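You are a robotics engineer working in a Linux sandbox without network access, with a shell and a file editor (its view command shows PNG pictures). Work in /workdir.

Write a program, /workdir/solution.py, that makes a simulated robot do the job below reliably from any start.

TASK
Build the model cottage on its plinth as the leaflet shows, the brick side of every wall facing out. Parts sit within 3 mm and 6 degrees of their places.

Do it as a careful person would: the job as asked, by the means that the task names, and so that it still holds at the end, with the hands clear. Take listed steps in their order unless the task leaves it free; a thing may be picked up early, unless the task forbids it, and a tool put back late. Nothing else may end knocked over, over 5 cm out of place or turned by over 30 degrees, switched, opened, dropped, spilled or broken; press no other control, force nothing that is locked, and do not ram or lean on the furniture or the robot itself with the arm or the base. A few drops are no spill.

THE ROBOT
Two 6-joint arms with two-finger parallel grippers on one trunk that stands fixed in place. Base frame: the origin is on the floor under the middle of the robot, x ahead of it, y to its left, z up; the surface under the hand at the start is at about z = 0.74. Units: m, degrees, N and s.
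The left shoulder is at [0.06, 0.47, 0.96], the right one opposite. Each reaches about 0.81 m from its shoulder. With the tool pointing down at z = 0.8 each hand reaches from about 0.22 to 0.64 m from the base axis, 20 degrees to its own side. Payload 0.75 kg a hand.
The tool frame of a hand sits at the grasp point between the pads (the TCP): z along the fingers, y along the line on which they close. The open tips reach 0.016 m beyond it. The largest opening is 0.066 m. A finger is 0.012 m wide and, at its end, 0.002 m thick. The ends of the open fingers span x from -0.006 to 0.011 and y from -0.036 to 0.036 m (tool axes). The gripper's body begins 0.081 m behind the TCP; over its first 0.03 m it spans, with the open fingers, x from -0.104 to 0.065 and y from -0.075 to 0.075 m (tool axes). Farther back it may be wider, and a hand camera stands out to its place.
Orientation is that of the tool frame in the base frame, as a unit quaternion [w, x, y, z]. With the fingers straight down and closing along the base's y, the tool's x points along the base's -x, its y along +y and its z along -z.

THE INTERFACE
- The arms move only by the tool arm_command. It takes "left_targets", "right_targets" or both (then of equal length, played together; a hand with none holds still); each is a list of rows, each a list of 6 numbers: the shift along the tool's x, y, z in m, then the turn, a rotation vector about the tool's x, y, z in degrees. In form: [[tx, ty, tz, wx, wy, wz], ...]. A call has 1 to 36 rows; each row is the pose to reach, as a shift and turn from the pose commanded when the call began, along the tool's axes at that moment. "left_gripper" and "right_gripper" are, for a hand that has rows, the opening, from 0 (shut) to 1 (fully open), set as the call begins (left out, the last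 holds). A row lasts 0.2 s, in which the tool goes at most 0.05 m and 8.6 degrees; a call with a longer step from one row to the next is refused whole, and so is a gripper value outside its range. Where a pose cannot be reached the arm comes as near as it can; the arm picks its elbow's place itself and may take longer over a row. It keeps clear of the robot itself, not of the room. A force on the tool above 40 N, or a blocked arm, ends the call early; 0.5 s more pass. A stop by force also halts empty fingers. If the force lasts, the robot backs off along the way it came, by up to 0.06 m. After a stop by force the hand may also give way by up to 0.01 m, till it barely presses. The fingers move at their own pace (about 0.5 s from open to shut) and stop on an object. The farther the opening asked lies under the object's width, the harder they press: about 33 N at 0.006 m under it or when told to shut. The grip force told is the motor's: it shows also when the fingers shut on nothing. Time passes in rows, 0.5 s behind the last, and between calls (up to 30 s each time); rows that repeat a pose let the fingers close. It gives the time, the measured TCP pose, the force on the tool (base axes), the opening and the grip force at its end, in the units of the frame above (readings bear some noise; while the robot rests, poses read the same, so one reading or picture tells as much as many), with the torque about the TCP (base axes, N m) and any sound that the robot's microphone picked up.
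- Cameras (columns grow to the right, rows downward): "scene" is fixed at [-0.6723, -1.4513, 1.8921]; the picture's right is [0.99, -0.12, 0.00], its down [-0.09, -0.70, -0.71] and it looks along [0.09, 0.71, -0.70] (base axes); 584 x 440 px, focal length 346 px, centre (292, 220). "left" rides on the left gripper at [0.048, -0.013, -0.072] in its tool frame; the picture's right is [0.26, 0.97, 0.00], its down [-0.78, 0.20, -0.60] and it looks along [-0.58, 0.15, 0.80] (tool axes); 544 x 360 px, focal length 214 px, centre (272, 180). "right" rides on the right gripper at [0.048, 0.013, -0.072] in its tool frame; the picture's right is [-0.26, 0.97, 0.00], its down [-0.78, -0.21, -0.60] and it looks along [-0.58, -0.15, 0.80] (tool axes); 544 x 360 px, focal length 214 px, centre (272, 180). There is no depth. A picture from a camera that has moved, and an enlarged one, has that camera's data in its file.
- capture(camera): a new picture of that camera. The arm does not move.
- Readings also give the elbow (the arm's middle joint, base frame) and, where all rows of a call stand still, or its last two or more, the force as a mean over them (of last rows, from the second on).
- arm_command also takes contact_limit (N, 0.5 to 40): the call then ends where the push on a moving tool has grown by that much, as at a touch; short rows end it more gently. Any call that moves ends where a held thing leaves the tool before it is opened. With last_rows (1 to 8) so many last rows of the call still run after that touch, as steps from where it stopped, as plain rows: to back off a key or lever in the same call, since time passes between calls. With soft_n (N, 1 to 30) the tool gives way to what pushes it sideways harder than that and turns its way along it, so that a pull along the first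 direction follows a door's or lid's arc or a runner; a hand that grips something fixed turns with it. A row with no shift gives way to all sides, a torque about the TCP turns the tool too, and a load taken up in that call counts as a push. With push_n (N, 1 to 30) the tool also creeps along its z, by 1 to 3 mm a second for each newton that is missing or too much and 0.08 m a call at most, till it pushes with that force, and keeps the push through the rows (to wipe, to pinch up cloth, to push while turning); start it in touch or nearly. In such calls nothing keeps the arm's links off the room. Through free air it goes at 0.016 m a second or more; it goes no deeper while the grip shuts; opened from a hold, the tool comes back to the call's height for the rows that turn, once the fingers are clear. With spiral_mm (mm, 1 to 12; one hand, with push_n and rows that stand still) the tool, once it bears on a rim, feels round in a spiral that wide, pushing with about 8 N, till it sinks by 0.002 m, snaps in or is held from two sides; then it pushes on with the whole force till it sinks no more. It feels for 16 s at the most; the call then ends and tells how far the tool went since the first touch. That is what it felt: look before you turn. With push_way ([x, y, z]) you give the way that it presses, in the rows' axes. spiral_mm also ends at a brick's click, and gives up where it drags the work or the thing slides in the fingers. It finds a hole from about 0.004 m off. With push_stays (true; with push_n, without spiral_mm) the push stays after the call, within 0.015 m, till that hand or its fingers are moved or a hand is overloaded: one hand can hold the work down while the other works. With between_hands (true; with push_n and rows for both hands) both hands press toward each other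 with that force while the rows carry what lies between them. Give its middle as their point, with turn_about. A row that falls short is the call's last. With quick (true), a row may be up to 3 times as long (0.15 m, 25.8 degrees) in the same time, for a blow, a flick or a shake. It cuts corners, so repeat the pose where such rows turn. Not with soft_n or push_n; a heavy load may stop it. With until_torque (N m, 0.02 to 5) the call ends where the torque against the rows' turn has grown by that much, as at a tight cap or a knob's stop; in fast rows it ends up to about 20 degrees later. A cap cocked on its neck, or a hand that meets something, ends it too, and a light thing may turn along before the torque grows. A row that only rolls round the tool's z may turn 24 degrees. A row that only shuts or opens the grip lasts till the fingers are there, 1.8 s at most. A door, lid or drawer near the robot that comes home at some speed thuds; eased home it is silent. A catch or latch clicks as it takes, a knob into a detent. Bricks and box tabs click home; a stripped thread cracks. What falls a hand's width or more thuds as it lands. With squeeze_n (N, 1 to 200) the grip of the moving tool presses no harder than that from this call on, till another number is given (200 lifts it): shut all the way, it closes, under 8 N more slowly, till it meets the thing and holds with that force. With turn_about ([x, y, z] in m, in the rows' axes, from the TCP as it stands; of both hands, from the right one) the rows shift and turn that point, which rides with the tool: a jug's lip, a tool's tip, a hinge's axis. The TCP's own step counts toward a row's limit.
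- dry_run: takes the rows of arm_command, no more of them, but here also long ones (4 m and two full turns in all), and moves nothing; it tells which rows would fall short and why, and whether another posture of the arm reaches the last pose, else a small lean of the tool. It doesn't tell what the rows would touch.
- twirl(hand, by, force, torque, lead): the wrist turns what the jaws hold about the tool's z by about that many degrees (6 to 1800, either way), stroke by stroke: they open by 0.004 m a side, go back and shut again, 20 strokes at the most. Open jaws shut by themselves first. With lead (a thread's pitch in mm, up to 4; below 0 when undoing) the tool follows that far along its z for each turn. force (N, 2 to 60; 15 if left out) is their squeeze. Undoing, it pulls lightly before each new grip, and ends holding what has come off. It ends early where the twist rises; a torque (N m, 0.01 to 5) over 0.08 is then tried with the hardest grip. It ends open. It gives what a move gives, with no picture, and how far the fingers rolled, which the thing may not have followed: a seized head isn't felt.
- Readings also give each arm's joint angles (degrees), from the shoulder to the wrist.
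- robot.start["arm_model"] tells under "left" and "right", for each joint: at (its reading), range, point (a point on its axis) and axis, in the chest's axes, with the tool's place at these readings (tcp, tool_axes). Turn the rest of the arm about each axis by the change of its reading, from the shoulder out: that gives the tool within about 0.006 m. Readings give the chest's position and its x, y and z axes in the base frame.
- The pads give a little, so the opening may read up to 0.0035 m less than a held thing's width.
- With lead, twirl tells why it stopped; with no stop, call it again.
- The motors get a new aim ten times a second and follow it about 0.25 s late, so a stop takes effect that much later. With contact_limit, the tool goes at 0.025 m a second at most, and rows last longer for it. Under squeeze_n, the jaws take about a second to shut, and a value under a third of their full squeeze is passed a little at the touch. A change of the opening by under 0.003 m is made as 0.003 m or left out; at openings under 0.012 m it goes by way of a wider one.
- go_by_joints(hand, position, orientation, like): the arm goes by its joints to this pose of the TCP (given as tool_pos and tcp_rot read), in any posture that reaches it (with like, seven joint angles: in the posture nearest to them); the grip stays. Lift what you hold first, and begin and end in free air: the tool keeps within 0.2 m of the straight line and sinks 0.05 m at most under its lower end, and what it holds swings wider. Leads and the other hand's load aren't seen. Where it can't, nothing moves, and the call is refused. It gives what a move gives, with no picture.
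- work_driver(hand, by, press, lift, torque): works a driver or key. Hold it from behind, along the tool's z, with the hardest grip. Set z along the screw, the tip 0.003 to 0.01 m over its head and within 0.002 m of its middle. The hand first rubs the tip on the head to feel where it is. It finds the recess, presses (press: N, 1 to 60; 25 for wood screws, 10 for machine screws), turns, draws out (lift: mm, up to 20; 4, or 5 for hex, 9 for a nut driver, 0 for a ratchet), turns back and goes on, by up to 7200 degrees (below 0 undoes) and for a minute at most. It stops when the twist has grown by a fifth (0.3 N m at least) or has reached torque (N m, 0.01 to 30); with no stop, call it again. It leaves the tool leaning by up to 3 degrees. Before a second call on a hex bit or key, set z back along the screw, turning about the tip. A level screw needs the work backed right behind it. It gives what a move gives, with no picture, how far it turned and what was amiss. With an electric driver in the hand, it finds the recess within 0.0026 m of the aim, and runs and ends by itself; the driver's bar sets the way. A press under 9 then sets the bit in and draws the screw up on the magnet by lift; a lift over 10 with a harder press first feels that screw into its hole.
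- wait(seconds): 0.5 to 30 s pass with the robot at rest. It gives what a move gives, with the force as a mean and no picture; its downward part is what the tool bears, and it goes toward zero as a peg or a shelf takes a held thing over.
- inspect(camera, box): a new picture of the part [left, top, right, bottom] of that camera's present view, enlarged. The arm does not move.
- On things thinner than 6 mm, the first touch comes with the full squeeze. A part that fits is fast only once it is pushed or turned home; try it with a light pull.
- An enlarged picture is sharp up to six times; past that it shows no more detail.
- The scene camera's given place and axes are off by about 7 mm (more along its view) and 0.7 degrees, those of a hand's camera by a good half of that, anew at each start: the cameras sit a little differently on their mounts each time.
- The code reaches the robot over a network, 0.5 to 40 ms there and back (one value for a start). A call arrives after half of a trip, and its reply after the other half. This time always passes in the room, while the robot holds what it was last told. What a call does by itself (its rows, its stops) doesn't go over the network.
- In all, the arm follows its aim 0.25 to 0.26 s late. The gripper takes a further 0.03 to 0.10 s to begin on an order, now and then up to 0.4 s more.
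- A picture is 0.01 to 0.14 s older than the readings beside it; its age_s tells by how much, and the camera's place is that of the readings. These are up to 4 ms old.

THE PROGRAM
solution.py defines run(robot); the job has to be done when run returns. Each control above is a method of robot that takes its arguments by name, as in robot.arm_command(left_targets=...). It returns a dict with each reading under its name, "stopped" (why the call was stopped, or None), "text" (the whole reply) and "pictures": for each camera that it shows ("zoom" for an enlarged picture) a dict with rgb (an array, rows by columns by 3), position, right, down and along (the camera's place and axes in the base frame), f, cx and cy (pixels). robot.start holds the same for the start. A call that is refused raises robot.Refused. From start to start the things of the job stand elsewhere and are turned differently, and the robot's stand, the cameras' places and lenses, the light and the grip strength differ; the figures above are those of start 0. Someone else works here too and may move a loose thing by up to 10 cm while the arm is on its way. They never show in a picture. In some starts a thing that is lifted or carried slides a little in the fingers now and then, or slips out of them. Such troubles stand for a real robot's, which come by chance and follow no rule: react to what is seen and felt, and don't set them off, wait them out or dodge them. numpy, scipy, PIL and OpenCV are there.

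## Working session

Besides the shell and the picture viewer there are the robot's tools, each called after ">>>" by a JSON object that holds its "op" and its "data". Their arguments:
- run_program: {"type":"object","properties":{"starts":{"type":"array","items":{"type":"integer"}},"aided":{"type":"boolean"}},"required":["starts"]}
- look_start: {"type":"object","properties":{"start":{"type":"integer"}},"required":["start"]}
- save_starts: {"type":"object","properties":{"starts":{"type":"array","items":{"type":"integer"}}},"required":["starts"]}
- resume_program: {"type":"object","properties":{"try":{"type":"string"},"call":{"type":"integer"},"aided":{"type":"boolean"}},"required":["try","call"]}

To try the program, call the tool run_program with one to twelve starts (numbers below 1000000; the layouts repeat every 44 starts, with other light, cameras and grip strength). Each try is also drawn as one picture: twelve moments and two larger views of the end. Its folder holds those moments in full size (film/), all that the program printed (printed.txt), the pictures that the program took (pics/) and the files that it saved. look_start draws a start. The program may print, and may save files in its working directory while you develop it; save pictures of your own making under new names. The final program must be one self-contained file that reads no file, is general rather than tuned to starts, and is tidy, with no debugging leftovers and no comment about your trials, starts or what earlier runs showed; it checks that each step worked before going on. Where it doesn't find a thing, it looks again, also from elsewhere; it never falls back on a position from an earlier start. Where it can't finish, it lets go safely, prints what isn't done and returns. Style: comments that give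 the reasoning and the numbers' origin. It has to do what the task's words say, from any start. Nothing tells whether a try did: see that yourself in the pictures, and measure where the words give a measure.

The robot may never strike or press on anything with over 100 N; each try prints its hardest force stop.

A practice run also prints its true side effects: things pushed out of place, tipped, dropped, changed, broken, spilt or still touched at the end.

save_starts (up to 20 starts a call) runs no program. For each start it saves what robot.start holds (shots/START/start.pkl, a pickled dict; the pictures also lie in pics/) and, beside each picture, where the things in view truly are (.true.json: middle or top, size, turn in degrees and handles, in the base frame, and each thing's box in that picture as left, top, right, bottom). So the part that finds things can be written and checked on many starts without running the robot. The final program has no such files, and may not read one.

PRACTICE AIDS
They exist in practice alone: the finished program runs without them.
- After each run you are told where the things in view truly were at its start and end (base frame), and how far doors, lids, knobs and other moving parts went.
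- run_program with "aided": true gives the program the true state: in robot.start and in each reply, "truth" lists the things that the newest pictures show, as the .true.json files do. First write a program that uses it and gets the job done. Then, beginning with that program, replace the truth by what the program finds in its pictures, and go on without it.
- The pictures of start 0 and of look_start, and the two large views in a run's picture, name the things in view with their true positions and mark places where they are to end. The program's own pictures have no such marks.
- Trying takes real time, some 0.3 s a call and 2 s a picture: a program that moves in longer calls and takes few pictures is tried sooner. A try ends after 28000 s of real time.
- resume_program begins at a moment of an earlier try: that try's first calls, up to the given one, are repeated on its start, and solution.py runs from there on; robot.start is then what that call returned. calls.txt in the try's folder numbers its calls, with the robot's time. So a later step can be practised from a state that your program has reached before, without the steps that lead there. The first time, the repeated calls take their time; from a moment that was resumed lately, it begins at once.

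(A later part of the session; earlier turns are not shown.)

```bash
cd /workdir; cat src/g_plinth.py; grep -n "def matches" -A48 src/j_look.py src/d_fit.py src/h_room.py | cut -d- -f3- | head -120; cat src/b_shape.py
```

```text
from f_arm import *  # DEV
from c_kit import *  # DEV

# ----------------------------------------------------------------------------
# First guesses for the flat things, from top views of the table in 4 mm cells. They are
# correlated in warmth (red against blue) and brightness, which needs no knowledge of the light.
# ----------------------------------------------------------------------------
CELL = 4


def plinth_template():
    """A warm floor and path in cold cobbles, and dark holes."""
    x, y = np.meshgrid(np.arange(-102, 103, CELL), np.arange(-84, 85, CELL))
    hole = within(x, y, HOLES)
    return np.dstack([np.where(within(x, y, [FLOOR]), 1, 0.5 * within(x, y, [PATH])) * ~hole + 0.4 * hole, -0.8 * hole])


def board_template(board):
    """Warm wood with a margin of the cold table; on one board the colder roof."""
    x, y = np.meshgrid(np.arange(-152, 153, CELL), np.arange(-172, 173, CELL))
    roof = within(x, y, [((-106, 66), (-8, 128))]) * (board == "roof board")
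    return np.dstack([within(x, y, [((-125, 125), (-145, 145))]) - 1.3 * roof, 0 * x])


def matches(views, template, middles, yaws, brightness):
    """The best pose for each middle of a search field 0.8 m wide and each yaw, best first."""
    template, n, pictures, found = template.astype(np.float32), 200, [], []
    for view in views:
        picture = np.dstack([view.log[..., 0] - view.log[..., 2], brightness * view.log.mean(2)])
        pictures.append((picture - picture[view.open].mean(0)) * view.open[..., None])
    cells = np.dstack([*np.meshgrid(*[np.arange(n) - n / 2] * 2), np.zeros((n, n))]) * CELL * MM
    for middle, yaw in itertools.product(middles, yaws):
        T, scores = upright(*middle, yaw), 0
        for view, picture in zip(views, pictures):
            pixels = view.project(view.tool @ view.mount, apply(T, cells))[0].astype(np.float32)
            top = cv2.remap(picture, pixels, None, cv2.INTER_LINEAR) + RANDOM.normal(0, 0.03, (n, n, 2)).astype(np.float32)
            scores = scores + cv2.matchTemplate(top, template, cv2.TM_CCOEFF_NORMED)
        _, score, _, at = cv2.minMaxLoc(scores)
        found.append((score, T @ upright(*(np.array(at) + (np.array(template.shape[1::-1]) - 1 - n) / 2) * CELL * MM, 0)))
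    return [T for _, T in sorted(found, key=lambda f: -f[0])]


def plinth_guesses(view):
    """An uncalibrated camera may be 6 degrees off, which makes the plinth look a tenth larger or smaller."""
    middles = [(0.47, 0, PLINTH_TOP + z) for z in (-0.03, 0, 0.03)]
    return matches([view], plinth_template(), middles, np.arange(0, 360, 6) * DEG, 0.5)[:6]


def sight_plinth(view, guess, slack):
    """Fits the plinth to one picture, first without the cobbles, whose pattern repeats."""
    fit = Fit([view], {view.frame: view.tool, "plinth": guess}, {"plinth": Prior(guess, slack)},
              {"plinth": SHAPES["plinth"]}, ["plinth"], 600)
    return fit.trace(fine=False).settle(10, 7, 5, 3, 2).trace(fine=True).settle(2.5, 1.5, 1.5)
from a_geometry import *  # DEV

# ----------------------------------------------------------------------------
# Shapes: what a thing looks like (edges, coloured patches) and the room it takes.
# ----------------------------------------------------------------------------
# How the logarithm of (red, green, blue) changes across an edge, toward its marked side.
BRIGHTER = unit([1, 1, 1])
BRICKIER = unit([1, 0.3, 0])
WARMER = unit([1, 0, -1])
ANY = np.zeros(3)
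MATERIALS = ["table", "wood", "cobble", "floor", "brick", "mortar", "tenon", "plaster",
             "slate", "clay", "green", "black"]


class Shape:
    """Built in millimetres, kept in metres."""

    def __init__(self, pitch=4.0):
        self.pitch = pitch      # spacing of the points along edges
        self.solids, self.rounds, self._edges, self._fine, self._patches = [], [], [], [], []

    def edge(self, a, b, face, other=None, side=None, tone=ANY, fine=False):
        """A straight edge on one face, or between two. `tone` is the change of colour toward
        `side`. Fine edges repeat every few millimetres and so help only a fit that is nearly right."""
        a, b = np.array(a, float), np.array(b, float)
        n = max(1, round(np.linalg.norm(b - a) / self.pitch))
        face = unit(face)
        other = face if other is None else unit(other)
        side = -unit(face + other) if side is None else unit(side)
        for t in (np.arange(n) + 0.5) / n:
            self._edges.append([(a + t * (b - a)) * MM, unit(b - a), side, tone, face, other])
            self._fine.append(fine)

    def outline(self, corners, face, tone, skip=(), fine=False):
        """The border of a flat convex figure whose inside differs from its ground by `tone`."""
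        corners = np.array(corners, float)
        for i, (a, b) in enumerate(zip(corners, np.roll(corners, -1, 0))):
            if i not in skip:
                side = np.cross(face, b - a)
                self.edge(a, b, face, side=side * np.sign(side @ (corners.mean(0) - a)), tone=tone, fine=fine)

    def patch(self, corners, face, material, where=None):
        """A rectangle of one material; `where` picks the points that belong to it."""
        corner, u, _, v = np.array(corners, float)
        u, v = u - corner, v - corner
        nu, nv = (max(1, round(np.linalg.norm(w) / (1.8 * self.pitch))) for w in (u, v))
        area = np.linalg.norm(np.cross(u, v)) / (nu * nv) * MM * MM
        for i, j in itertools.product(range(nu), range(nv)):
            p = corner + u * (i + 0.5) / nu + v * (j + 0.5) / nv
            if where is None or where(p):
                self._patches.append(np.r_[p * MM, unit(face), area, MATERIALS.index(material)])

    def solid(self, corners):
        self.solids.append(Solid(np.array(corners, float) * MM))

    def creases(self, corners, rise, skip=(), ends=(0, 1), material=None):
        """The edges of a figure swept along `rise`, but for the sides in `skip`; the figure's
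        corners run anticlockwise as seen from the end of `rise`."""
        low, rise = np.array(corners, float), np.array(rise, float)
        walls = unit(np.cross(np.roll(low, -1, 0) - low, rise))
        for i, (a, b) in enumerate(zip(low, np.roll(low, -1, 0))):
            if np.cross(walls[i - 1], walls[i]) @ rise > 0 and not {i, (i - 1) % len(low)} & set(skip):
                self.edge(a, a + rise, walls[i], walls[i - 1])
            if i not in skip:
                for end in ends:
                    self.edge(a + end * rise, b + end * rise, walls[i], rise * (2 * end - 1))
                if material:
                    self.patch([a, b, b + rise, a + rise], walls[i], material)

    def box(self, x, y, z, material=None, ends=(0, 1)):
        self.solid(box_corners(x, y, z))
        self.creases(level(x, y, z[0]), (0, 0, z[1] - z[0]), ends=ends, material=material)
        for end in ends if material else ():
            self.patch(level(x, y, z[end]), EZ * (2 * end - 1), material)

    def turned(self, z, radius, material, rims=(0, 1)):
        """A cylinder or cone about the z axis: heights and radii at its two ends."""
        self.solid(np.r_[circle(0, 0, z[0], radius[0], 8), circle(0, 0, z[1], radius[1], 8)])
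        share = np.linspace(0, 1, 2 * max(1, round((z[1] - z[0]) / self.pitch)) + 1)[1::2]
        self.rounds.append(((z[0] + share * (z[1] - z[0])) * MM, (radius[0] + share * (radius[1] - radius[0])) * MM,
                            (radius[1] - radius[0]) / (z[1] - z[0])))
        for end in rims:
            ring = circle(0, 0, z[end], radius[end], 16)
            for a, b in zip(ring, np.roll(ring, -1, 0)):
                self.edge(a, b, (a + b) * [1, 1, 0], EZ * (2 * end - 1))
        low, high = (circle(0, 0, height, sum(radius) / 2, 8) for height in z)
        for i in range(8):
            self.patch([low[i - 1], low[i], high[i], high[i - 1]], (low[i - 1] + low[i]) * [1, 1, 0], material)

    def finish(self):
        self.edges, self.fine = np.array(self._edges).reshape(-1, 6, 3), np.array(self._fine, bool)
        order = np.argsort(np.arange(len(self._patches)) * GOLDEN % 1)      # any first few are a fair sample
        self.patches = np.array(self._patches).reshape(-1, 8)[order]
        self.shows = 1.0 * np.isin(np.arange(len(MATERIALS)), self.patches[:, 7])     # the odds of each material on it
        self.corners = np.concatenate([s.corners for s in self.solids])
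        self.bounds = Solid(box_corners(*zip(self.corners.min(0), self.corners.max(0))))
        self.middle = self.bounds.middle
        return self


def level(x, y, z):
    """The corners of a level rectangle."""
    return np.array([(x[0], y[0], z), (x[1], y[0], z), (x[1], y[1], z), (x[0], y[1], z)], float)


def panel(x, y, z):
    """The corners of an upright rectangle along x."""
    return level(x, z, y)[:, [0, 2, 1]]


def circle(x, y, z, radius, n=12):
    """A polygon whose sides touch the circle at their middles."""
    a = (np.arange(n) + 0.5) * 2 * np.pi / n
    r = radius / np.cos(np.pi / n)
    return np.c_[x + r * np.cos(a), y + r * np.sin(a), np.full(n, z)]
```

```bash
cd /workdir; cat src/d_fit.py; cat dev/devlog.py dev/mock.py
```

```text
from b_shape import *  # DEV

# ----------------------------------------------------------------------------
# Fitting poses to the edges in pictures
# ----------------------------------------------------------------------------
HAND_SLACK = spread(0.4, 2)     # what calibration leaves of a hand's error
SEEN, SURE = 0.48, 0.58         # a right fit mostly has more support than these; one in a false hollow lies between


class View:
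    """A picture, the frame (a key of the fit's poses) that its camera rides on, the pose of that
    frame as the arm told it, and the shape of the hand in it."""

    def __init__(self, picture, frame, tool, mount, hand):
        self.frame, self.tool, self.mount, self.hand = frame, tool, mount, hand
        self.slack = HAND_SLACK
        self.rgb = np.asarray(picture["rgb"])
        self.f = picture["f"]
        self.centre = np.array([picture["cx"], picture["cy"]]) - 0.5    # pixel middles count
        self.size = np.array(self.rgb.shape[1::-1])
        # Logarithms make contrasts independent of the light; the floor keeps grain in the dark down.
        floor = 4 + 0.08 * float(self.rgb.mean())
        self.log = np.log(cv2.GaussianBlur(self.rgb.astype(np.float32), (0, 0), 0.7) + floor)

    def kept(self):
        """Gives the picture a frame of its own, so that the arm may move on."""
        self.frame = id(self)
        return self

    def camera(self, poses):
        return poses[self.frame] @ self.mount

    def project(self, camera, points):
        local = (points - camera[:3, 3]) @ camera[:3, :3]
        depth = np.maximum(local[..., 2], 1e-3)
        return local[..., :2] * (self.f / depth)[..., None] + self.centre, depth

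    def inside(self, pixels, border=3):
        return ((pixels > border) & (pixels < self.size - 1 - border)).all(-1)

    def rays(self, step):
        """Sight lines of depth 1 through the middles of blocks of pixels (camera's axes)."""
        blocks = np.dstack(np.meshgrid(*(np.arange(n // step) for n in self.size)))
        return np.dstack([((blocks + 0.5) * step - 0.5 - self.centre) / self.f, np.ones(blocks.shape[:2])])

    def open(self):
        """Which pixels the hand leaves free."""
        rays = self.rays(4)
        free = unhidden(self.mount[:3, 3], apply(self.mount, rays.reshape(-1, 3)), [("hand", self.hand, np.eye(4))], 1.5 * MM)
        return cv2.resize(free.reshape(rays.shape[:2]).astype(np.float32), tuple(self.size)) > 0.9

    def gradient(self, camera, points, normals):
        """How a point's picture moves along its normal when the point moves (px per m)."""
        local = (points - camera[:3, 3]) @ camera[:3, :3]
        slope = -(normals * local[:, :2]).sum(1) / local[:, 2]
        return (np.c_[normals, slope] * (self.f / local[:, 2])[:, None]) @ camera[:3, :3].T


def unhidden(eyes, points, bodies, grow, owner=None):
    """Which points none of the bodies [(name, shape, pose)] hides. They count as grown by so
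    much, as their places are unsure; not so the one that the points lie on."""
    free = np.ones(len(points), bool)
    for name, shape, T in bodies if len(points) else ():
        back = inv(T)
        local_eyes, local = apply(back, eyes), apply(back, points)
        if shape.bounds.entry(local_eyes, local, max(grow, 0)).min() < 1 or shape.bounds.outside(local_eyes).min() < 0.01:
            for solid in shape.solids:
                free &= solid.entry(local_eyes, local, -0.4 * MM if name == owner else grow) == 1
    return free


def edge_points(shape, eye, sharpness):
    """The edge points that face an eye (shape's axes): place, way, marked side, tone; and their worth,
    which is less along a foreshortened edge. Fine edges count where a millimetre on their face covers
    enough of the picture (`sharpness`: focal length). Any first few of the points are a fair sample."""
    E = shape.edges
    distance = np.linalg.norm(eye - E[:, 0], axis=1)
    sight = (eye - E[:, 0]) / distance[:, None]
    facing = np.maximum((sight * E[:, 4]).sum(1), (sight * E[:, 5]).sum(1))
    flat = (E[:, 4] == E[:, 5]).all(1)
    across = np.abs((cross(sight, E[:, 1]) * E[:, 2]).sum(1))
    keep = facing > np.where(flat, 0.15, 0.0)      # a pattern seen at under 9 degrees is a blur
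    keep &= ~shape.fine | (sharpness * across * MM / distance > 0.5)
    keep &= ~shape.fine | (E[:, 3] != BRICKIER).any(1) | (across > 0.45)     # aslant, bricks hide their joints
    found, kept, fine = [E[:, :4]], [keep], [shape.fine]
    for z, radius, slope in shape.rounds:      # the outline of bodies turned about z
        c = (radius + slope * (eye[2] - z)) / max(np.hypot(eye[0], eye[1]), 1e-6)
        for sign in (-1, 1):
            angle = np.arctan2(eye[1], eye[0]) + sign * np.arccos(np.clip(c, -1, 1))
            out = np.c_[np.cos(angle), np.sin(angle), 0 * angle]
            found.append(np.stack([out * radius[:, None] + z[:, None] * EZ, unit(out * slope + EZ), -out, 0 * out], 1))
            kept, fine = kept + [np.abs(c) < 0.95], fine + [np.zeros(len(c), bool)]
    E, keep, fine = map(np.concatenate, (found, kept, fine))
    worth = np.maximum(np.linalg.norm(cross(unit(eye - E[:, 0]), E[:, 1]), axis=1), 0.3) * np.where(fine, 0.7, 1)
    order = np.argsort(np.arange(len(E)) * GOLDEN % 1 * (1 + fine))
    return E[order[keep[order]]], worth[order[keep[order]]]


class Trace:
    """The edge points of one thing in one view, and the contrast across each of them."""

    def __init__(self, view, name, bodies, poses, most, fine):
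        self.view, self.name = view, name
        camera, T = view.camera(poses), poses[name]
        E, worth = edge_points(bodies[name], apply(inv(T), camera[:3, 3]), view.f * fine)
        points = apply(T, E[:, 0])
        chosen = np.flatnonzero(view.inside(view.project(camera, points)[0]))[:3 * most]
        about = [(n, shape, poses[n]) for n, shape in {**bodies, view.frame: view.hand}.items() if shape]
        chosen = chosen[unhidden(camera[:3, 3], points[chosen], about, 1.2 * MM, name)][:most]
        self.E, self.worth = E[chosen], worth[chosen]

    def lay(self, poses):
        """Pixels of the points, and the unit normals there toward the marked side."""
        view, T = self.view, poses[self.name]
        camera = view.camera(poses)
        pixels, ahead, aside = (view.project(camera, apply(T, self.E[:, 0] + d))[0]
                                for d in (0, self.E[:, 1] * 1e-4, self.E[:, 2] * 1e-4))
        normals = unit(ahead - pixels)[:, ::-1] * [1, -1]
        return pixels, normals * np.where((normals * (aside - pixels)).sum(1) < 0, -1, 1)[:, None]

    def measure(self, poses, reach):
        """Reads the contrast along every normal, `reach` pixels each way, and finds its peaks."""
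        self.pixels, self.normals = self.lay(poses)
        steps = np.arange(-reach - 2, reach + 3)
        line = self.pixels[:, None] + steps[:, None] * self.normals[:, None]
        along = (self.normals[:, ::-1] * [1, -1])[:, None]
        profile = sum(cv2.remap(self.view.log, (line + k * along).astype(np.float32), None, cv2.INTER_LINEAR,
                                borderMode=cv2.BORDER_REPLICATE) for k in (-1.5, 0, 1.5)) / 3
        change = profile[:, 2:] - profile[:, :-2]
        tone = self.E[:, 3]
        known = tone.any(1)[:, None]
        contrast = np.where(known, np.einsum("nsc,nc->ns", change, tone), 0.7 * np.linalg.norm(change, axis=2))
        before, here, after = contrast[:, :-2], contrast[:, 1:-1], contrast[:, 2:]
        peak = (here >= before) & (here > after) & (here > 0.025)
        self.offsets = steps[2:-2] + np.where(peak, 0.5 * (before - after), 0) / np.where(
            peak, before + after - 2 * here, -1)
        # Strength saturates, so that a faint edge in the shade counts nearly like one in the sun;
        # a ripple beside a much stronger edge counts less.
        strongest = cv2.dilate(np.abs(here).astype(np.float32), np.ones((1, 7), np.uint8))
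        self.strength = np.where(peak, here / (np.abs(here) + 0.06 + 0.25 * strongest) / 0.8, 0) * self.worth[:, None]

    def best_edges(self, moved, width):
        """For points that have moved so far along their normals (one row of them each): the way
        to the best edge within about `width` pixels, and its weight."""
        gaps = self.offsets[:, None] - moved[:, :, None]
        votes = self.strength[:, None] / (1 + (gaps / width) ** 2) ** 2
        best = votes.argmax(2)[:, :, None]
        return [np.take_along_axis(w, best, 2)[:, :, 0] for w in (gaps, votes)]

    def pull(self, poses, width):
        """The points, their pixels per metre, the ways to their edges and the weights of these."""
        view = self.view
        camera = view.camera(poses)
        points = apply(poses[self.name], self.E[:, 0])
        moved = ((view.project(camera, points)[0] - self.pixels) * self.normals).sum(1)
        gap, weight = self.best_edges(moved[:, None], width)
        return points, view.gradient(camera, points, self.normals), gap[:, 0], weight[:, 0]


def skew(v):
    return np.array([[0, -v[2], v[1]], [v[2], 0, -v[0]], [-v[1], v[0], 0]])


def variance(gradient, width):
    """Neighbouring points err alike, so each counts as good to a pixel and 0.25 mm only."""
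    return max(1.0, width / 2) ** 2 + (gradient ** 2).sum(1) * (0.25 * MM) ** 2


class Prior(typing.NamedTuple):
    """What is known beforehand: a frame's `pivot` (a pose in it) has about the pose `mean` in the
    `parent` frame, or in the base frame; `slack` gives six deviations along the pivot's axes."""
    mean: np.ndarray
    slack: np.ndarray
    parent: object = None
    pivot: np.ndarray = np.eye(4)


class Fit:
    """Gauss-Newton fit of the poses of hands and things to pictures and to priors (name -> Prior).
    A frame without a prior stays where it is. bodies: name -> shape."""

    def __init__(self, views, poses, priors, bodies, traced, most=250):
        self.views, self.poses, self.priors, self.bodies = views, dict(poses), priors, bodies
        self.traced, self.most = traced, most
        self.slot = {name: slice(6 * i, 6 * i + 6) for i, name in enumerate(priors)}
        self.traces, self.cov = [], None

    def branch(self):
        twin = copy.copy(self)
        twin.poses, twin.traces = dict(self.poses), [copy.copy(trace) for trace in self.traces]
        return twin

    def trace(self, fine):
        traces = (Trace(v, n, self.bodies, self.poses, self.most, fine) for v in self.views for n in self.traced)
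        self.traces = [t for t in traces if len(t.E) >= 4]
        return self

    def lever(self, name, point):
        """The change at a point that rides on a frame, for a change of all the poses."""
        J = np.zeros((6, 6 * len(self.slot)))
        if name in self.slot:
            J[:, self.slot[name]] = np.eye(6)
            J[3:, self.slot[name]][:, :3] = -skew(point - self.poses[name][:3, 3])
        return J

    def prior_terms(self):
        """The priors as equations J change = r, in standard deviations."""
        is_at = np.array([self.poses[name] @ prior.pivot for name, prior in self.priors.items()])
        due = np.array([self.poses.get(prior.parent, np.eye(4)) @ prior.mean for prior in self.priors.values()])
        J = np.array([self.lever(name, T[:3, 3]) - self.lever(prior.parent, T[:3, 3])
                      for (name, prior), T in zip(self.priors.items(), is_at)])
        W = np.zeros((len(J), 6, 6))
        W[:, :3, :3] = W[:, 3:, 3:] = np.swapaxes(due[:, :3, :3], 1, 2)
        W /= np.array([prior.slack for prior in self.priors.values()])[:, :, None]
        return np.concatenate(W @ J), (W @ change_to(is_at, due)[:, :, None]).ravel()

    def jacobian(self, trace, points, gradient):
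        J = np.zeros((len(points), 6 * len(self.slot)))
        for frame, sign in ((trace.name, 1), (trace.view.frame, -1)):
            if frame in self.slot:
                J[:, self.slot[frame]] += sign * np.c_[cross(points - self.poses[frame][:3, 3], gradient), gradient]
        return J

    def move(self, change):
        for name, slot in self.slot.items():
            self.poses[name] = nudged(self.poses[name], change[slot])
        return self

    def settle(self, *widths):
        for width in widths:
            for trace in self.traces:
                trace.measure(self.poses, int(2 * width + 3))
            for _ in range(3):
                J, r = self.prior_terms()
                H, g = J.T @ J, J.T @ r
                for trace in self.traces:
                    points, gradient, gap, weight = trace.pull(self.poses, width)
                    J, weight = self.jacobian(trace, points, gradient), weight / variance(gradient, width)
                    H, g = H + J.T @ (J * weight[:, None]), g + J.T @ (weight * gap)
                self.cov = np.linalg.inv(H)
                self.move(self.cov @ g)
        return self

    def leaps(self, share, scale, starts=150, count=3):
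        """The best few unlike changes found by settling from many starts at once, on contrasts that are read
        but once. Each start draws a `share` of the frames anew; so do its heirs, if it has done well."""
        if not self.traces:
            return [np.zeros(6 * len(self.slot))]
        P, r = self.prior_terms()

        def redrawn(changes, share):
            anew = np.repeat(RANDOM.random((starts, len(self.slot))) < share, 6, 1) * (np.arange(starts) > 0)[:, None]
            draws = RANDOM.normal(size=changes.shape) * RANDOM.uniform(0.3, scale, (starts, 1))
            return np.linalg.solve(P, np.where(anew, draws + r, changes @ P.T).T).T

        changes, terms = redrawn(np.zeros((starts, len(r))), share), []
        for trace in self.traces:
            points = apply(self.poses[trace.name], trace.E[:, 0])
            gradient = trace.view.gradient(trace.view.camera(self.poses), points, trace.lay(self.poses)[1])
            J = self.jacobian(trace, points, gradient)
            reach = int(min(60, np.percentile(np.abs(J @ changes.T), 98) + 5))
            trace.measure(self.poses, reach)
            steps, used = np.arange(-reach - 5, reach + 6), np.flatnonzero(J.any(0))
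            tables = {width: trace.best_edges(steps + np.zeros((len(J), 1)), width) for width in (5, 2)}
            terms.append((J[:, used], used, gradient, steps, tables))
        results = []
        for _ in range(2):
            for width in (5, 5, 5, 2, 2, 2):
                misses = r - changes @ P.T
                H, g, score = P.T @ P + np.zeros((starts, 1, 1)), misses @ P, -0.5 * (misses ** 2).sum(1)
                for J, used, gradient, steps, tables in terms:
                    moved = changes[:, used] @ J.T
                    at = np.arange(len(J)), np.clip(np.rint(moved).astype(int) - steps[0], 0, len(steps) - 1)
                    gaps, votes = (table[at] for table in tables[width])
                    weight = votes / variance(gradient, width)
                    H[:, used[:, None], used] += (weight @ (J[:, :, None] * J[:, None]).reshape(len(J), -1)).reshape(starts, len(used), -1)
                    g[:, used] += (weight * (gaps + steps[at[1]] - moved)) @ J
                    score += votes.sum(1)
                changes = changes + np.linalg.solve(H, g[:, :, None])[:, :, 0]
            results.append((changes, score))
            changes = redrawn(changes[np.argsort(-score)[np.arange(starts) % 10]], 0.4)
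        changes, score = map(np.concatenate, zip(*results))
        shifts, chosen = [changes[:, used] @ J.T for J, used, *_ in terms], []
        for i in np.argsort(-score)[:starts]:
            if len(chosen) < count and all(max(np.abs(s[i] - s[k]).mean() for s in shifts) > 2.5 for k in chosen):
                chosen.append(i)
        return changes[chosen]

    def hunt(self, patience=7):
        """Parallel edges make false hollows, so this leaps from hollow to hollow while it finds a better
        one, and farther and farther while some view speaks against the first traced thing."""
        best, merit = self, -np.inf
        for k in range(patience):
            start = best.branch().trace(fine=False)
            fit = max((start.branch().move(change).settle(3).trace(fine=True).settle(2.5, 1.5)
                       for change in start.leaps(0.5 if k else 1, 1.6 + 0.2 * k)), key=Fit.merit)
            gain = fit.merit() - merit
            best, merit = (fit, fit.merit()) if gain > 0 else (best, merit)
            if gain < 0.005 and (best.weakest(self.traced[0]) > SURE or best.support(self.traced[0])[0] < 0.8 * SEEN):
                break
        return best

    def weakest(self, name):
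        """A thing's least support in the views that show a fair part of it."""
        return min([s for s, n in (self.support(name, view.frame) for view in self.views) if n >= 25], default=1)

    def votes(self, name=None, frame=None):
        """What the edge points (of one thing, in one view) are worth, what they have found, and their number."""
        traces = [t for t in self.traces if name in (None, t.name) and frame in (None, t.view.frame)]
        return (sum(t.worth.sum() for t in traces), sum(t.pull(self.poses, 1.8)[3].sum() for t in traces),
                sum(len(t.E) for t in traces))

    def merit(self):
        """The support of all things, less what the fit costs against the priors."""
        worth, found, _ = self.votes()
        return (found - 0.5 * (self.prior_terms()[1] ** 2).sum()) / (worth + 10)

    def support(self, name, frame=None):
        """The share of a thing's edge points that lie on an edge, and how many are in sight."""
        worth, found, count = self.votes(name, frame)
        return found / max(worth, 1), count

    def doubt(self, name, other, point):
        """The largest standard deviation of one thing's place against another's, at a point."""
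        J = (self.lever(name, point) - self.lever(other, point))[3:]
        return np.sqrt(np.linalg.eigvalsh(J @ self.cov @ J.T).max())
"""development logging"""
import os, time, pickle, numpy as np, cv2
np.set_printoptions(precision=2,suppress=True,linewidth=200,legacy='1.25')
TRUTH={}; COUNT=[0]; T0=time.time()
def note(*a):
    with open('log.txt','a') as f: print(f'[{time.time()-T0:4.0f} {time.process_time():4.0f}]',*a,file=f)
def note_fit(room,fit,name):
    from util import draw, change_to, spread
    COUNT[0]+=1; k=COUNT[0]
    note(f'  fit{k}',name,[(str(v.frame)[0],round(fit.support(name,v.frame)[0],2),fit.support(name,v.frame)[1]) for v in fit.views],
         {n[:7]:round(fit.support(n)[0],2) for n in fit.traced if n!=name},'moved',change_to(room.pose_of(name),fit.poses[name])/spread(1,1))
    if name=='roof' and 'slate roof' in TRUTH and 'cottage plinth' in TRUTH and 'plinth' in fit.poses:
        P=fit.poses['plinth']; c=fit.poses['roof'][:3,:3]@room.shapes['roof'].middle+fit.poses['roof'][:3,3]
        note('    roof error', ((c-P[:3,3]+[0,0,.013])-(np.array(TRUTH['slate roof']['centre'])-TRUTH['cottage plinth']['centre']))@P[:3,:3]*1e3)
    os.makedirs('fits',exist_ok=True)
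    cv2.imwrite(f'fits/{k:03d}.jpg',np.hstack([draw(fit,v,gain=1.3) if v.rgb.shape[:2]==(360,544) else cv2.resize(draw(fit,v,gain=1.3),(544,360)) for v in fit.views]))
def note_move(arm,path,touching,stopped):
    from util import change_to, spread
    from e_kinematics import forward
    with open('moves.txt','a') as f:
        print(f'[{time.time()-T0:4.0f}]',arm.side[0],len(path),'T' if touching else '-',change_to(forward(arm.side,path[-1]),forward(arm.side,arm.q))/spread(1,1),arm.force,round(arm.width*1000,1),stopped or '',file=f)
class Counted:
    """counts the calls, for checkpoints"""
    def __init__(s,robot,n=0): s.__dict__.update(robot=robot,n=n)
    def __getattr__(s,k):
        v=getattr(s.robot,k)
        if k in('start','Refused'): return v
        def call(**kw):
            s.n+=1; r=v(**kw)
            TRUTH.update({t['name']:t for t in (r.get('truth') or [])} if not isinstance(r.get('truth'),dict) else {t['name']:t for t in r['truth']['things']})
            if r.get('stopped') or 'heard' in r['text'] or 'ound' in r['text']: note('REPLY',s.n,[l for l in r['text'].split('\n') if not l.startswith(('left','right','chest','t:'))])
            return r
        return call
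def checkpoint(room,label):
    if not isinstance(room.robot,Counted): return
    if time.process_time()>1300: raise SystemExit('too long')
    if os.path.exists('/workdir/dev/stop.txt') and open('/workdir/dev/stop.txt').read().strip() in label: raise SystemExit('stop')
    os.makedirs('cp',exist_ok=True); note('checkpoint',room.robot.n,label)
    d={k:v for k,v in room.__dict__.items() if k not in('robot','arms','shapes')}
    pickle.dump((d,{s:{k:v for k,v in a.__dict__.items() if k!='robot'} for s,a in room.arms.items()},list(room.shapes)),open(f'cp/{room.robot.n}.pkl','wb'))
def restore(robot,path,G):
    d,arms,names=pickle.load(open(path,'rb')); room=G['Room'].__new__(G['Room']); room.doubtful={}; room.unsure=set(); room.blocked=[]; room.first_plinth=d['places'].get('plinth'); room.__dict__.update(d); room.robot=robot; room.arms={}
    for n,T in room.places.items():
        U,_,V=np.linalg.svd(T[:3,:3]); T[:3,:3]=U@V
    for s,a in arms.items():
        room.arms[s]=arm=G['Arm'].__new__(G['Arm']); arm.__dict__.update(a); arm.robot=robot
    room.shapes={n:G['SURROUNDINGS'] if n=='surroundings' else G['OUTSKIRTS'] if n=='outskirts' else G['SHAPES'][G['kind_of'](n)] for n in names if n!='unknown'}
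    return room
def note_views(fit):
    from util import draw
    from mont import mont
    if time.process_time()>1400: raise SystemExit('too long')
    COUNT[0]+=1; os.makedirs('fits',exist_ok=True); note('  views',COUNT[0])
    mont([draw(fit,v,gain=1.2) for v in fit.views],3,f'fits/{COUNT[0]:03d}.jpg')
def dev_start(robot,G):
    if not robot.start.get('t'): return G['Room'](Counted(robot))
    def off(p):
        arms=pickle.load(open(p,'rb'))[1]
        return sum(np.abs(a['reading']-G['read_joints'](s,robot.start)).sum() for s,a in arms.items())
    path=min(open('/workdir/dev/resume.txt').read().split(),key=off)
    return restore(Counted(robot,int(path.split('/')[-1][:-4])),path,G)
"""a robot without physics or pictures, for trying the planning offline"""
from world import *
class Refused(Exception): pass
class Mock:
    Refused=Refused
    def __init__(s,i):
        s.start=pickle.load(open(f'/workdir/shots/{i}/start.pkl','rb')); s.calls=0; s.rows=0
def mock_room(i):
    room=Room(Mock(i)); P,S=true_places(i); room.places.update(P); room.shapes.update(S)
    for side,arm in room.arms.items():
        def follow(path,stride=.03,touching=False,arm=arm,**kw):
            arm.robot.rows+=len(arm.aims(path,stride)); arm.robot.calls+=1; arm.reading=np.array(path[-1]); arm.guess_aim()
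        arm.follow=follow
    return room
```

```bash
cd /workdir; cat src/f_arm.py; cat runs/039_start388/pics/166_zoom.json; sed -n 120,150p runs/039_start388/calls.txt; sed -n 1,140p src/c_kit.py
```

```text
from c_robot import *  # DEV
from d_fit import *  # DEV
from e_kinematics import *  # DEV
from devlog import *  # DEV

# A joint sags in step with the lever of the weight that it bears (per metre), and stops short of its
# aim by its friction, which at the shoulder also grows with that lever. The figures come from moving
# the joints to and fro all over the reach; they leave a scatter of 0.5 mm a move.
SAG = np.array([0, 2.46, 1.19, 3.87, 2.51, 0]) * DEG
FRICTION = np.array([0.14, 0.56, 0.52, 0.18, 0.30, 0.18]) * DEG
LOAD_FRICTION = np.array([0, 1.14, 0, 0, 0, 0]) * DEG
SWING = np.array([0.08, 0, 0.12, 0.2, 0.2, 0.7]) * DEG     # each moves a held part by about 0.8 mm
FULL_OPENING = 0.066
PICTURE = np.array([544, 360])


def opening_of(width):
    return int(round(width / MM))


def camera_of(picture):
    U, _, V = np.linalg.svd(np.stack([picture["right"], picture["down"], picture["along"]], 1))
    return pose(picture["position"], U @ V)


class Arm:
    """One arm. `q` and `tool` are its true angles and pose: the readings plus the offsets found.
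    `bias` is what the last look showed to be left of the error; it holds near that place only."""

    def __init__(self, robot, side):
        self.robot, self.side = robot, side
        self.offsets, self.bias = np.zeros(6), np.eye(4)
        self.take(robot.start)
        self.guess_aim()
        picture = robot.start["pictures"][side]
        self.f = picture["f"]
        self.told_mount = self.mount = inv(forward(side, self.reading)) @ camera_of(picture)

    @property
    def q(self):
        return self.reading + self.offsets

    @property
    def tool(self):
        return self.bias @ forward(self.side, self.q)

    def take(self, reply):
        self.reading = read_joints(self.side, reply)
        self.width = reply[self.side + "_width"]
        self.force = np.array(reply[self.side + "_ft_force"])  # DEV

    def play(self, q):
        """The joints' sag and friction in a posture."""
        tool, axes, points = chain(self.side, q)
        levers = cross(apply(tool, (0, 0, -0.1)) - points, axes)[:, 2]       # of the hand,
        levers[1] += 0.5 * cross(points[2] - points[1], axes[1])[2]         # and of the elbow at half its weight
        return SAG * levers, FRICTION + LOAD_FRICTION * np.abs(levers)

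    def guess_aim(self):
        """Rows count from the motors' aim, which is not told: not at the start, nor after a stop."""
        self.aim, self.free_moves = self.reading - self.play(self.reading)[0], 0

    def aims(self, path, stride):
        """Aims that take the joints through `path`, each leading by its friction the way it turns."""
        here, aims, lead = self.reading, [self.aim], np.zeros(6)
        for goal in np.asarray(path) - self.offsets:
            way = goal - here
            if (lead * way < -0.1 * DEG).any():     # the motors lag, and would cut the corner
                aims += aims[-1:] * 2
            lead = np.sign(way) * (np.abs(way) > 0.05 * DEG)
            distance, angle = apart(*(forward(self.side, here + way * np.arange(k, k + 8)[:, None] / 8)
                                      for k in (0, 1)))
            rows = 8 * max(distance.max() / stride, angle.max() / min(7.5 * DEG, 200 * DEG * stride))
            for share in np.linspace(0, 1, int(rows) + 2):      # the first only takes up the friction
                sag, friction = self.play(here + share * way)
                aim = here + share * way - sag + lead * friction
                if np.abs(aim - aims[-1]).max() > 1e-5:
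                    aims.append(aim)
            here = goal
        return aims[1:] or aims

    def send(self, aims, **options):
        """Plays aims in calls of 36 rows; returns why the arm was stopped, if it was. Turning
        back through the shoulder's friction may alone be more than a row can go."""
        before = np.array([self.aim, *aims[:-1]])
        distance, angle = apart(forward(self.side, before), forward(self.side, np.array(aims)))
        aims = [a + (b - a) * k / n for a, b, n in zip(before, aims, np.maximum(distance / 0.046, angle / (8 * DEG)).astype(int) + 1)
                for k in range(1, n + 1)]
        for first in range(0, len(aims), 36):
            batch = aims[first:first + 36]
            local = inv(forward(self.side, self.aim)) @ forward(self.side, np.array(batch))
            rows = np.c_[local[:, :3, 3], rotvec(local[:, :3, :3]) / DEG]
            reply = self.robot.arm_command(**{self.side + "_targets": rows.tolist()}, **options)
            self.take(reply)
            self.aim = batch[-1]
            stopped = reply["stopped"] or next((key for key in reply if "out of reach" in key), None)
            if stopped:
                self.guess_aim()
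                return stopped
        return None

    def follow(self, path, stride=0.03, touching=False, **options):
        """Goes through the true joint angles of `path`, `stride` metres a row at most. In free air,
        what the turning joints leave undone tells how far the aim is misjudged; that is averaged."""
        turning = np.ptp([self.q, *path], axis=0) > 0.2 * DEG
        stopped = self.send(self.aims(path, stride), **options)
        note_move(self, path, touching, stopped)  # DEV
        if not stopped and not touching:
            self.free_moves += 1
            self.aim = self.aim + turning * (self.q - path[-1]) * max(0.3, 1 / self.free_moves)
        return stopped

    def jiggle(self, goal, size=1.0):
        """Presses on toward a posture with the shoulder while the other joints swing through their
        friction, which otherwise keeps a chamfer from guiding the hand."""
        goal = goal - self.offsets
        sag, friction = self.play(goal)
        leads = hadamard(8)[:, [1, 0, 2, 3, 5, 6]] * (friction + size * SWING)
        return self.send(list(np.repeat(np.r_[leads, [leads.mean(0)]], 2, 0) + goal - sag))

    def grip(self, opening, squeeze=200):
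        return self.send([self.aim] * 2, squeeze_n=squeeze,
                         **{self.side + "_gripper": float(np.clip(opening / FULL_OPENING, 0, 1))})

    def picture(self, points=None):
        """A new picture; with `points`, enlarged so that it just holds them (six times at most)."""
        if points is None:
            picture = self.robot.capture(camera=self.side)["pictures"][self.side]
        else:
            local = apply(inv(self.tool @ self.mount), points)
            pixels = np.clip(local[:, :2] / np.maximum(local[:, 2:], 0.02) * self.f + PICTURE / 2, 0, PICTURE)
            size = PICTURE * np.clip((np.ptp(pixels, axis=0) / PICTURE).max() * 1.1, 1 / 6, 1)
            corner = np.clip((pixels.min(0) + pixels.max(0) - size) / 2, 0, PICTURE - size)
            box = [int(round(v)) for v in np.r_[corner, corner + size]]
            picture = self.robot.inspect(camera=self.side, box=box)["pictures"]["zoom"]
        # The arm creeps at rest; the picture tells where it is now.
        now = change_to(forward(self.side, self.reading), camera_of(picture) @ inv(self.told_mount))
        J = joint_jacobian(self.side, self.reading) / spread(0.01, 0.1)[:, None]
        self.reading = self.reading + np.linalg.solve(J.T @ J + np.eye(6) / (0.1 * DEG) ** 2,
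                                                      J.T @ (now / spread(0.01, 0.1)))
        return View(picture, self.side, forward(self.side, self.q), self.mount, hand_shape(self.side, opening_of(self.width)))


def calibrate(arms, sightings, plinth):
    """Finds the joints' offsets, the cameras' mounts and the plinth's place that explain all
    sightings: (side, readings, plinth in the camera's axes, covariance). Returns the plinth's
    pose and each sighting's misfit in standard deviations."""
    scale = np.r_[np.tile(np.r_[np.full(6, 3 * DEG), spread(0.5, 4)], 2), 0.1, 0.1, 1]
    sides = np.array([SIDES.index(s[0]) for s in sightings])
    readings, seen = (np.array([s[k] for s in sightings]) for k in (1, 2))
    # Offsets and mounts explain the hand's pose to about 0.2 degree and 0.6 mm.
    whiten = np.array([np.linalg.inv(np.linalg.cholesky(s[3] + np.diag(spread(0.2, 0.6) ** 2))) for s in sightings])

    def unpack(x):
        x = x * scale
        found = [(x[12 * i:12 * i + 6], nudged(arms[side].told_mount, x[12 * i + 6:12 * i + 12]))
                 for i, side in enumerate(SIDES)]
        return found, upright(plinth[0, 3] + x[24], plinth[1, 3] + x[25], plinth[2, 3], yaw_of(plinth) + x[26])

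    def misfit(x):
        found, place = unpack(x)
        cameras = np.zeros_like(seen)
        for i, (offsets, mount) in enumerate(found):
            cameras[sides == i] = forward(SIDES[i], readings[sides == i] + offsets) @ mount
        return np.r_[(whiten @ change_to(place, cameras @ seen)[:, :, None]).ravel(), x]

    rough = least_squares(misfit, np.zeros(27), max_nfev=6)
    result = least_squares(misfit, rough.x, loss="soft_l1", f_scale=2.0, max_nfev=15)
    found, place = unpack(result.x)
    for side, (offsets, mount) in zip(SIDES, found):
        arms[side].offsets, arms[side].mount = offsets, mount
    return place, np.sqrt((result.fun[:-27].reshape(-1, 6) ** 2).mean(1))
{"position": [0.3042, 0.2608, 1.0116], "right": [0.9653, 0.2596, 0.0281], "down": [0.0199, -0.1801, 0.9834], "along": [0.2605, -0.9487, -0.179], "f": 381.1, "cx": 285.4, "cy": 320.8, "age_s": 0.024}120 429.4 s arm_command
121 430.5 s arm_command
122 433.6 s arm_command
123 442.8 s arm_command
124 444.3 s arm_command
125 445.4 s arm_command
126 446.6 s arm_command
127 448.9 s arm_command
128 454.4 s arm_command
129 459.0 s arm_command
130 460.1 s arm_command
131 465.0 s arm_command
132 465.1 s inspect
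133 471.6 s arm_command
134 471.6 s inspect
135 476.2 s arm_command
136 481.2 s arm_command
137 481.2 s inspect
138 484.5 s arm_command
139 484.5 s inspect
140 489.6 s arm_command
141 489.6 s inspect
142 493.4 s arm_command
143 493.4 s inspect
144 517.0 s arm_command
145 520.7 s arm_command
146 520.7 s inspect
147 524.5 s arm_command
148 527.6 s arm_command
149 527.6 s inspect
150 532.6 s arm_command
from b_shape import *  # DEV

# ----------------------------------------------------------------------------
# The kit, in millimetres, as measured in close pictures. A part's z = 0 is the level
# of the plinth's top when it is built in; its front (bricks, door knob) faces -y.
# ----------------------------------------------------------------------------
TABLE = 0.74
PLINTH_TOP = TABLE + 0.026
PIER_SOCKETS = [(-65, -26), (65, -26), (65, 64), (-65, 64)]
STACK_SOCKET, DOOR_SLOT, LAMP_HOLE = (30, 19), (-22, -18.4), (88.5, -68)
FLOOR, PATH = ((-65, 65), (-26, 64)), ((-37, -1), (-86, -26))
HOLES = [((x - u, x + u), (y - v, y + v)) for (x, y), u, v in
         [(p, 10.5, 10.5) for p in PIER_SOCKETS + [STACK_SOCKET]] + [(DOOR_SLOT, 17.7, 4.2), (LAMP_HOLE, 6, 6)]]
COURSE, BRICK, JOINT, RELIEF = 9, 21, 0.7, 0.7     # half a joint; how far bricks stand proud
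QUARTERS = [rot(EZ * k * np.pi / 2).round() for k in range(4)]


def within(x, y, areas, by=0.0):
    return np.any([(u[0] - by < x) & (x < u[1] + by) & (v[0] - by < y) & (y < v[1] + by) for u, v in areas], 0)


def plinth_shape():
    """Origin: the middle of the top; x to the right and y away, seen from the door."""
    s = Shape(6)
    s.box((-105, 105), (-86, 86), (-26, 0))
    for x, y in HOLES[:-1]:
        s.outline(level(x, y, 0), EZ, -BRIGHTER)
    s.outline(circle(*LAMP_HOLE, 0, 6), EZ, -BRIGHTER)
    for a, b, side in (((-53, -26), (53, -26), EY), ((-53, 64), (53, 64), -EY),
                       ((-65, -14), (-65, 52), EX), ((65, -14), (65, 52), -EX)):
        s.edge(a + (0,), b + (0,), EZ, side=side, tone=WARMER)
    s.patch(level(*FLOOR, 0), EZ, "floor", lambda p: not within(p[0], p[1], HOLES, 2))
    s.patch(level((-105, 105), (-86, 86), 0), EZ, "cobble", lambda p: not within(p[0], p[1], HOLES + [FLOOR, PATH], 5))
    for row in range(14):
        y = -86 + (row + 0.5) * 172 / 14
        for x in np.arange(-96 - 9 * (row % 2), 106, 18):
            for side, half in ((EX, 8.4), (-EX, 8.4), (EY, 5.55), (-EY, 5.55)):
                p = np.array([x, y, 0]) - side * half
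                if abs(p[0]) < 103 and abs(p[1]) < 84 and not within(p[0], p[1], HOLES + [FLOOR], 2.5):
                    way = np.cross(EZ, side)
                    s.edge(p - way, p + way, EZ, side=side, tone=BRIGHTER, fine=True)
    return s.finish()


def add_courses(s, x, y, rows, turn):
    """The level joints on a column's side."""
    s.patch(panel(x, y, (0, rows * COURSE)) @ turn.T, turn @ -EY, "brick")
    for row in range(rows):
        face = panel((x[0] + 1, x[1] - 1), y - RELIEF, (row * COURSE + JOINT, (row + 1) * COURSE - JOINT))
        s.outline(face @ turn.T, turn @ -EY, BRICKIER, fine=True, skip=(1, 3) + (0,) * (row == 0) + (2,) * (row == rows - 1))


def add_tenon(s, depth):
    s.solid(box_corners((-9, 9), (-9, 9), (-depth, 0)))
    s.creases(level((-9, 9), (-9, 9), 1.5 - depth), (0, 0, depth - 1.5), ends=(0,), material="tenon")
    s.patch(level((-9, 9), (-9, 9), -depth), -EZ, "tenon")


def pier_shape():
    """The grooves face +x and +y, as on the front left corner."""
    s = Shape(3.5)
    half, groove, back, mouth, top = 11.3, 3.55, 6, 5.65, 72
    for x, y in (((-half, back), (-half, back)), ((groove, half), (groove, half)),
                 ((-half, half), (-half, -groove)), ((-half, -groove), (-half, half))):
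        s.solid(box_corners(x, y, (0, top)))
    add_tenon(s, 15)
    out = half + RELIEF / 2
    for turn, swap in ((QUARTERS[0], [0, 1, 2]), (QUARTERS[3], [1, 0, 2])):
        add_courses(s, (-half, half), -half, 8, turn)
        add_courses(s, (-half, -groove) if swap[0] == 0 else (groove, half), -half, 8, QUARTERS[1 + swap[0]])

        def edge(a, b, *faces):
            s.edge(*(np.array(v, float)[swap] for v in (a, b) + faces))

        edge((-half, -out, top), (half, -out, top), -EY, EZ)
        edge((-half, -out, 0), (half, -out, 0), -EY, -EZ)
        edge((out, -out, 0), (out, -out, top), EX, -EY)
        edge((out, -half, 0), (out, -groove, 0), EX, -EZ)
        edge((half, groove, 0), (half, half, 0), EX, -EZ)
        edge((out, -half, top), (out, -mouth, top), EX, EZ)
        edge((half, mouth, top), (half, half, top), EX, EZ)
        edge((out, -groove - 0.3, 0), (out, -groove - 0.3, top - 4), EX, EY)
        edge((half, groove, 0), (half, groove, top - 4), EX, -EY)
        rim = np.array([(half, -mouth, top), (back - 0.7, -mouth, top), (back - 0.7, mouth, top), (half, mouth, top)])
        s.outline(rim[:, swap], EZ, ANY, skip=(3,))
        s.patch(np.array([(half, -3, 0), (half, half, 0), (half, half, top), (half, -3, top)])[:, swap], EX[swap], "mortar")
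    s.edge((-out, -out, 0), (-out, -out, top), -EX, -EY)
    s.edge((half, half, 0), (half, half, top), EX, EY)
    s.patch(level((-half, back), (-half, back), top), EZ, "mortar")
    return s.finish()


def add_bricks(s, half, rows, gaps):
    """Running bond from the left on the front of a wall; `gaps` are left bare."""
    def bare(x, z):
        return abs(x) > (half(z) if callable(half) else half) or bool(gaps) and within(x, z, gaps)

    left = -(half(rows[0] * COURSE) if callable(half) else half)
    s.patch(panel((left, -left), -3, (rows[0] * COURSE, rows[1] * COURSE)), -EY, "brick", lambda p: not bare(p[0], p[2]))
    for row in range(*rows):
        z = (row + 0.5) * COURSE
        for x in np.arange(left + BRICK / 2 * (1 - row % 2), -left + BRICK / 2, BRICK):
            for dx, dz, side in [(dx, sign * 3.8, -sign * EZ) for dx in (-5, 5) for sign in (-1, 1)] + [(-9.8, 0, EX), (9.8, 0, -EX)]:
                p, way = np.array([x + dx, -3.5, z + dz]), np.cross(EY, side)
                if not any(bare(p[0] + k * side[0], p[2] + k * side[2]) for k in (-2, 2)) and p[2] > 1:
                    s.edge(p - way, p + way, -EY, side=side, tone=BRICKIER, fine=True)


def add_window(s, x):
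    s.outline(panel((x - 12.4, x + 12.4), -3.9, (26.7, 54)), -EY, BRIGHTER)
    for u, z in itertools.product((x - 5.6, x + 5.6), (34.1, 46.7)):
        s.outline(panel((u - 4.4, u + 4.4), -3.8, (z - 4.95, z + 4.95)), -EY, -BRIGHTER, fine=True)
    return (x - 12.5, x + 12.5), (26.5, 54.5)


def add_slab(s, outline, field, plastered):
    """A wall's outline (x, z), the ends of its brickwork, and the plaster on its back."""
    s.creases([(x, 3, z) for x, z in outline], (0, -6, 0), material="mortar")
    for sign in (-1, 1):
        s.edge((sign * (field - JOINT), -3.3, 0), (sign * (field - JOINT), -3.3, 72), -EY, side=-sign * EX, tone=BRICKIER)
    back = panel((-field, field), 3.2, (plastered, 72))
    s.outline(back, EY, BRIGHTER, skip=(0,) * (plastered == 0) + (2,) * (len(outline) != 9))
    s.patch(back, EY, "plaster")


def wall_shape(doorway):
    s = Shape(5)
    x = 58.5
    if doorway:
        for u, z in (((-x, -36.2), (0, 72)), ((-7.8, x), (0, 72)), ((-37, -7), (54, 72))):
            s.solid(box_corners(u, (-3, 3), z))
        add_slab(s, [(-x, 0), (-36.2, 0), (-36.2, 54), (-7.8, 54), (-7.8, 0), (x, 0), (x, 72), (-x, 72)], 52.5, 54)
        s.patch(panel((-x, x), 3, (0, 54)), EY, "mortar", lambda p: not -36 < p[0] < -8)
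        gaps = [((-36, -8), (-1, 54)), add_window(s, 23.5)]
    else:
        s.solid(box_corners((-x, x), (-3, 3), (0, 72)))
        add_slab(s, [(-x, 0), (x, 0), (x, 72), (-x, 72)], 52.5, 0)
        gaps = [(u, (row * COURSE, (row + 1) * COURSE)) for row, u in
                enumerate([(0, 21), (-10.5, 10.5), (-21, 21), (-31.5, 31.5), (-21, 42)], 3)]
        s.patch(panel((-x, x), -3, (0, 72)), -EY, "mortar", lambda p: within(p[0], p[2], gaps))
```

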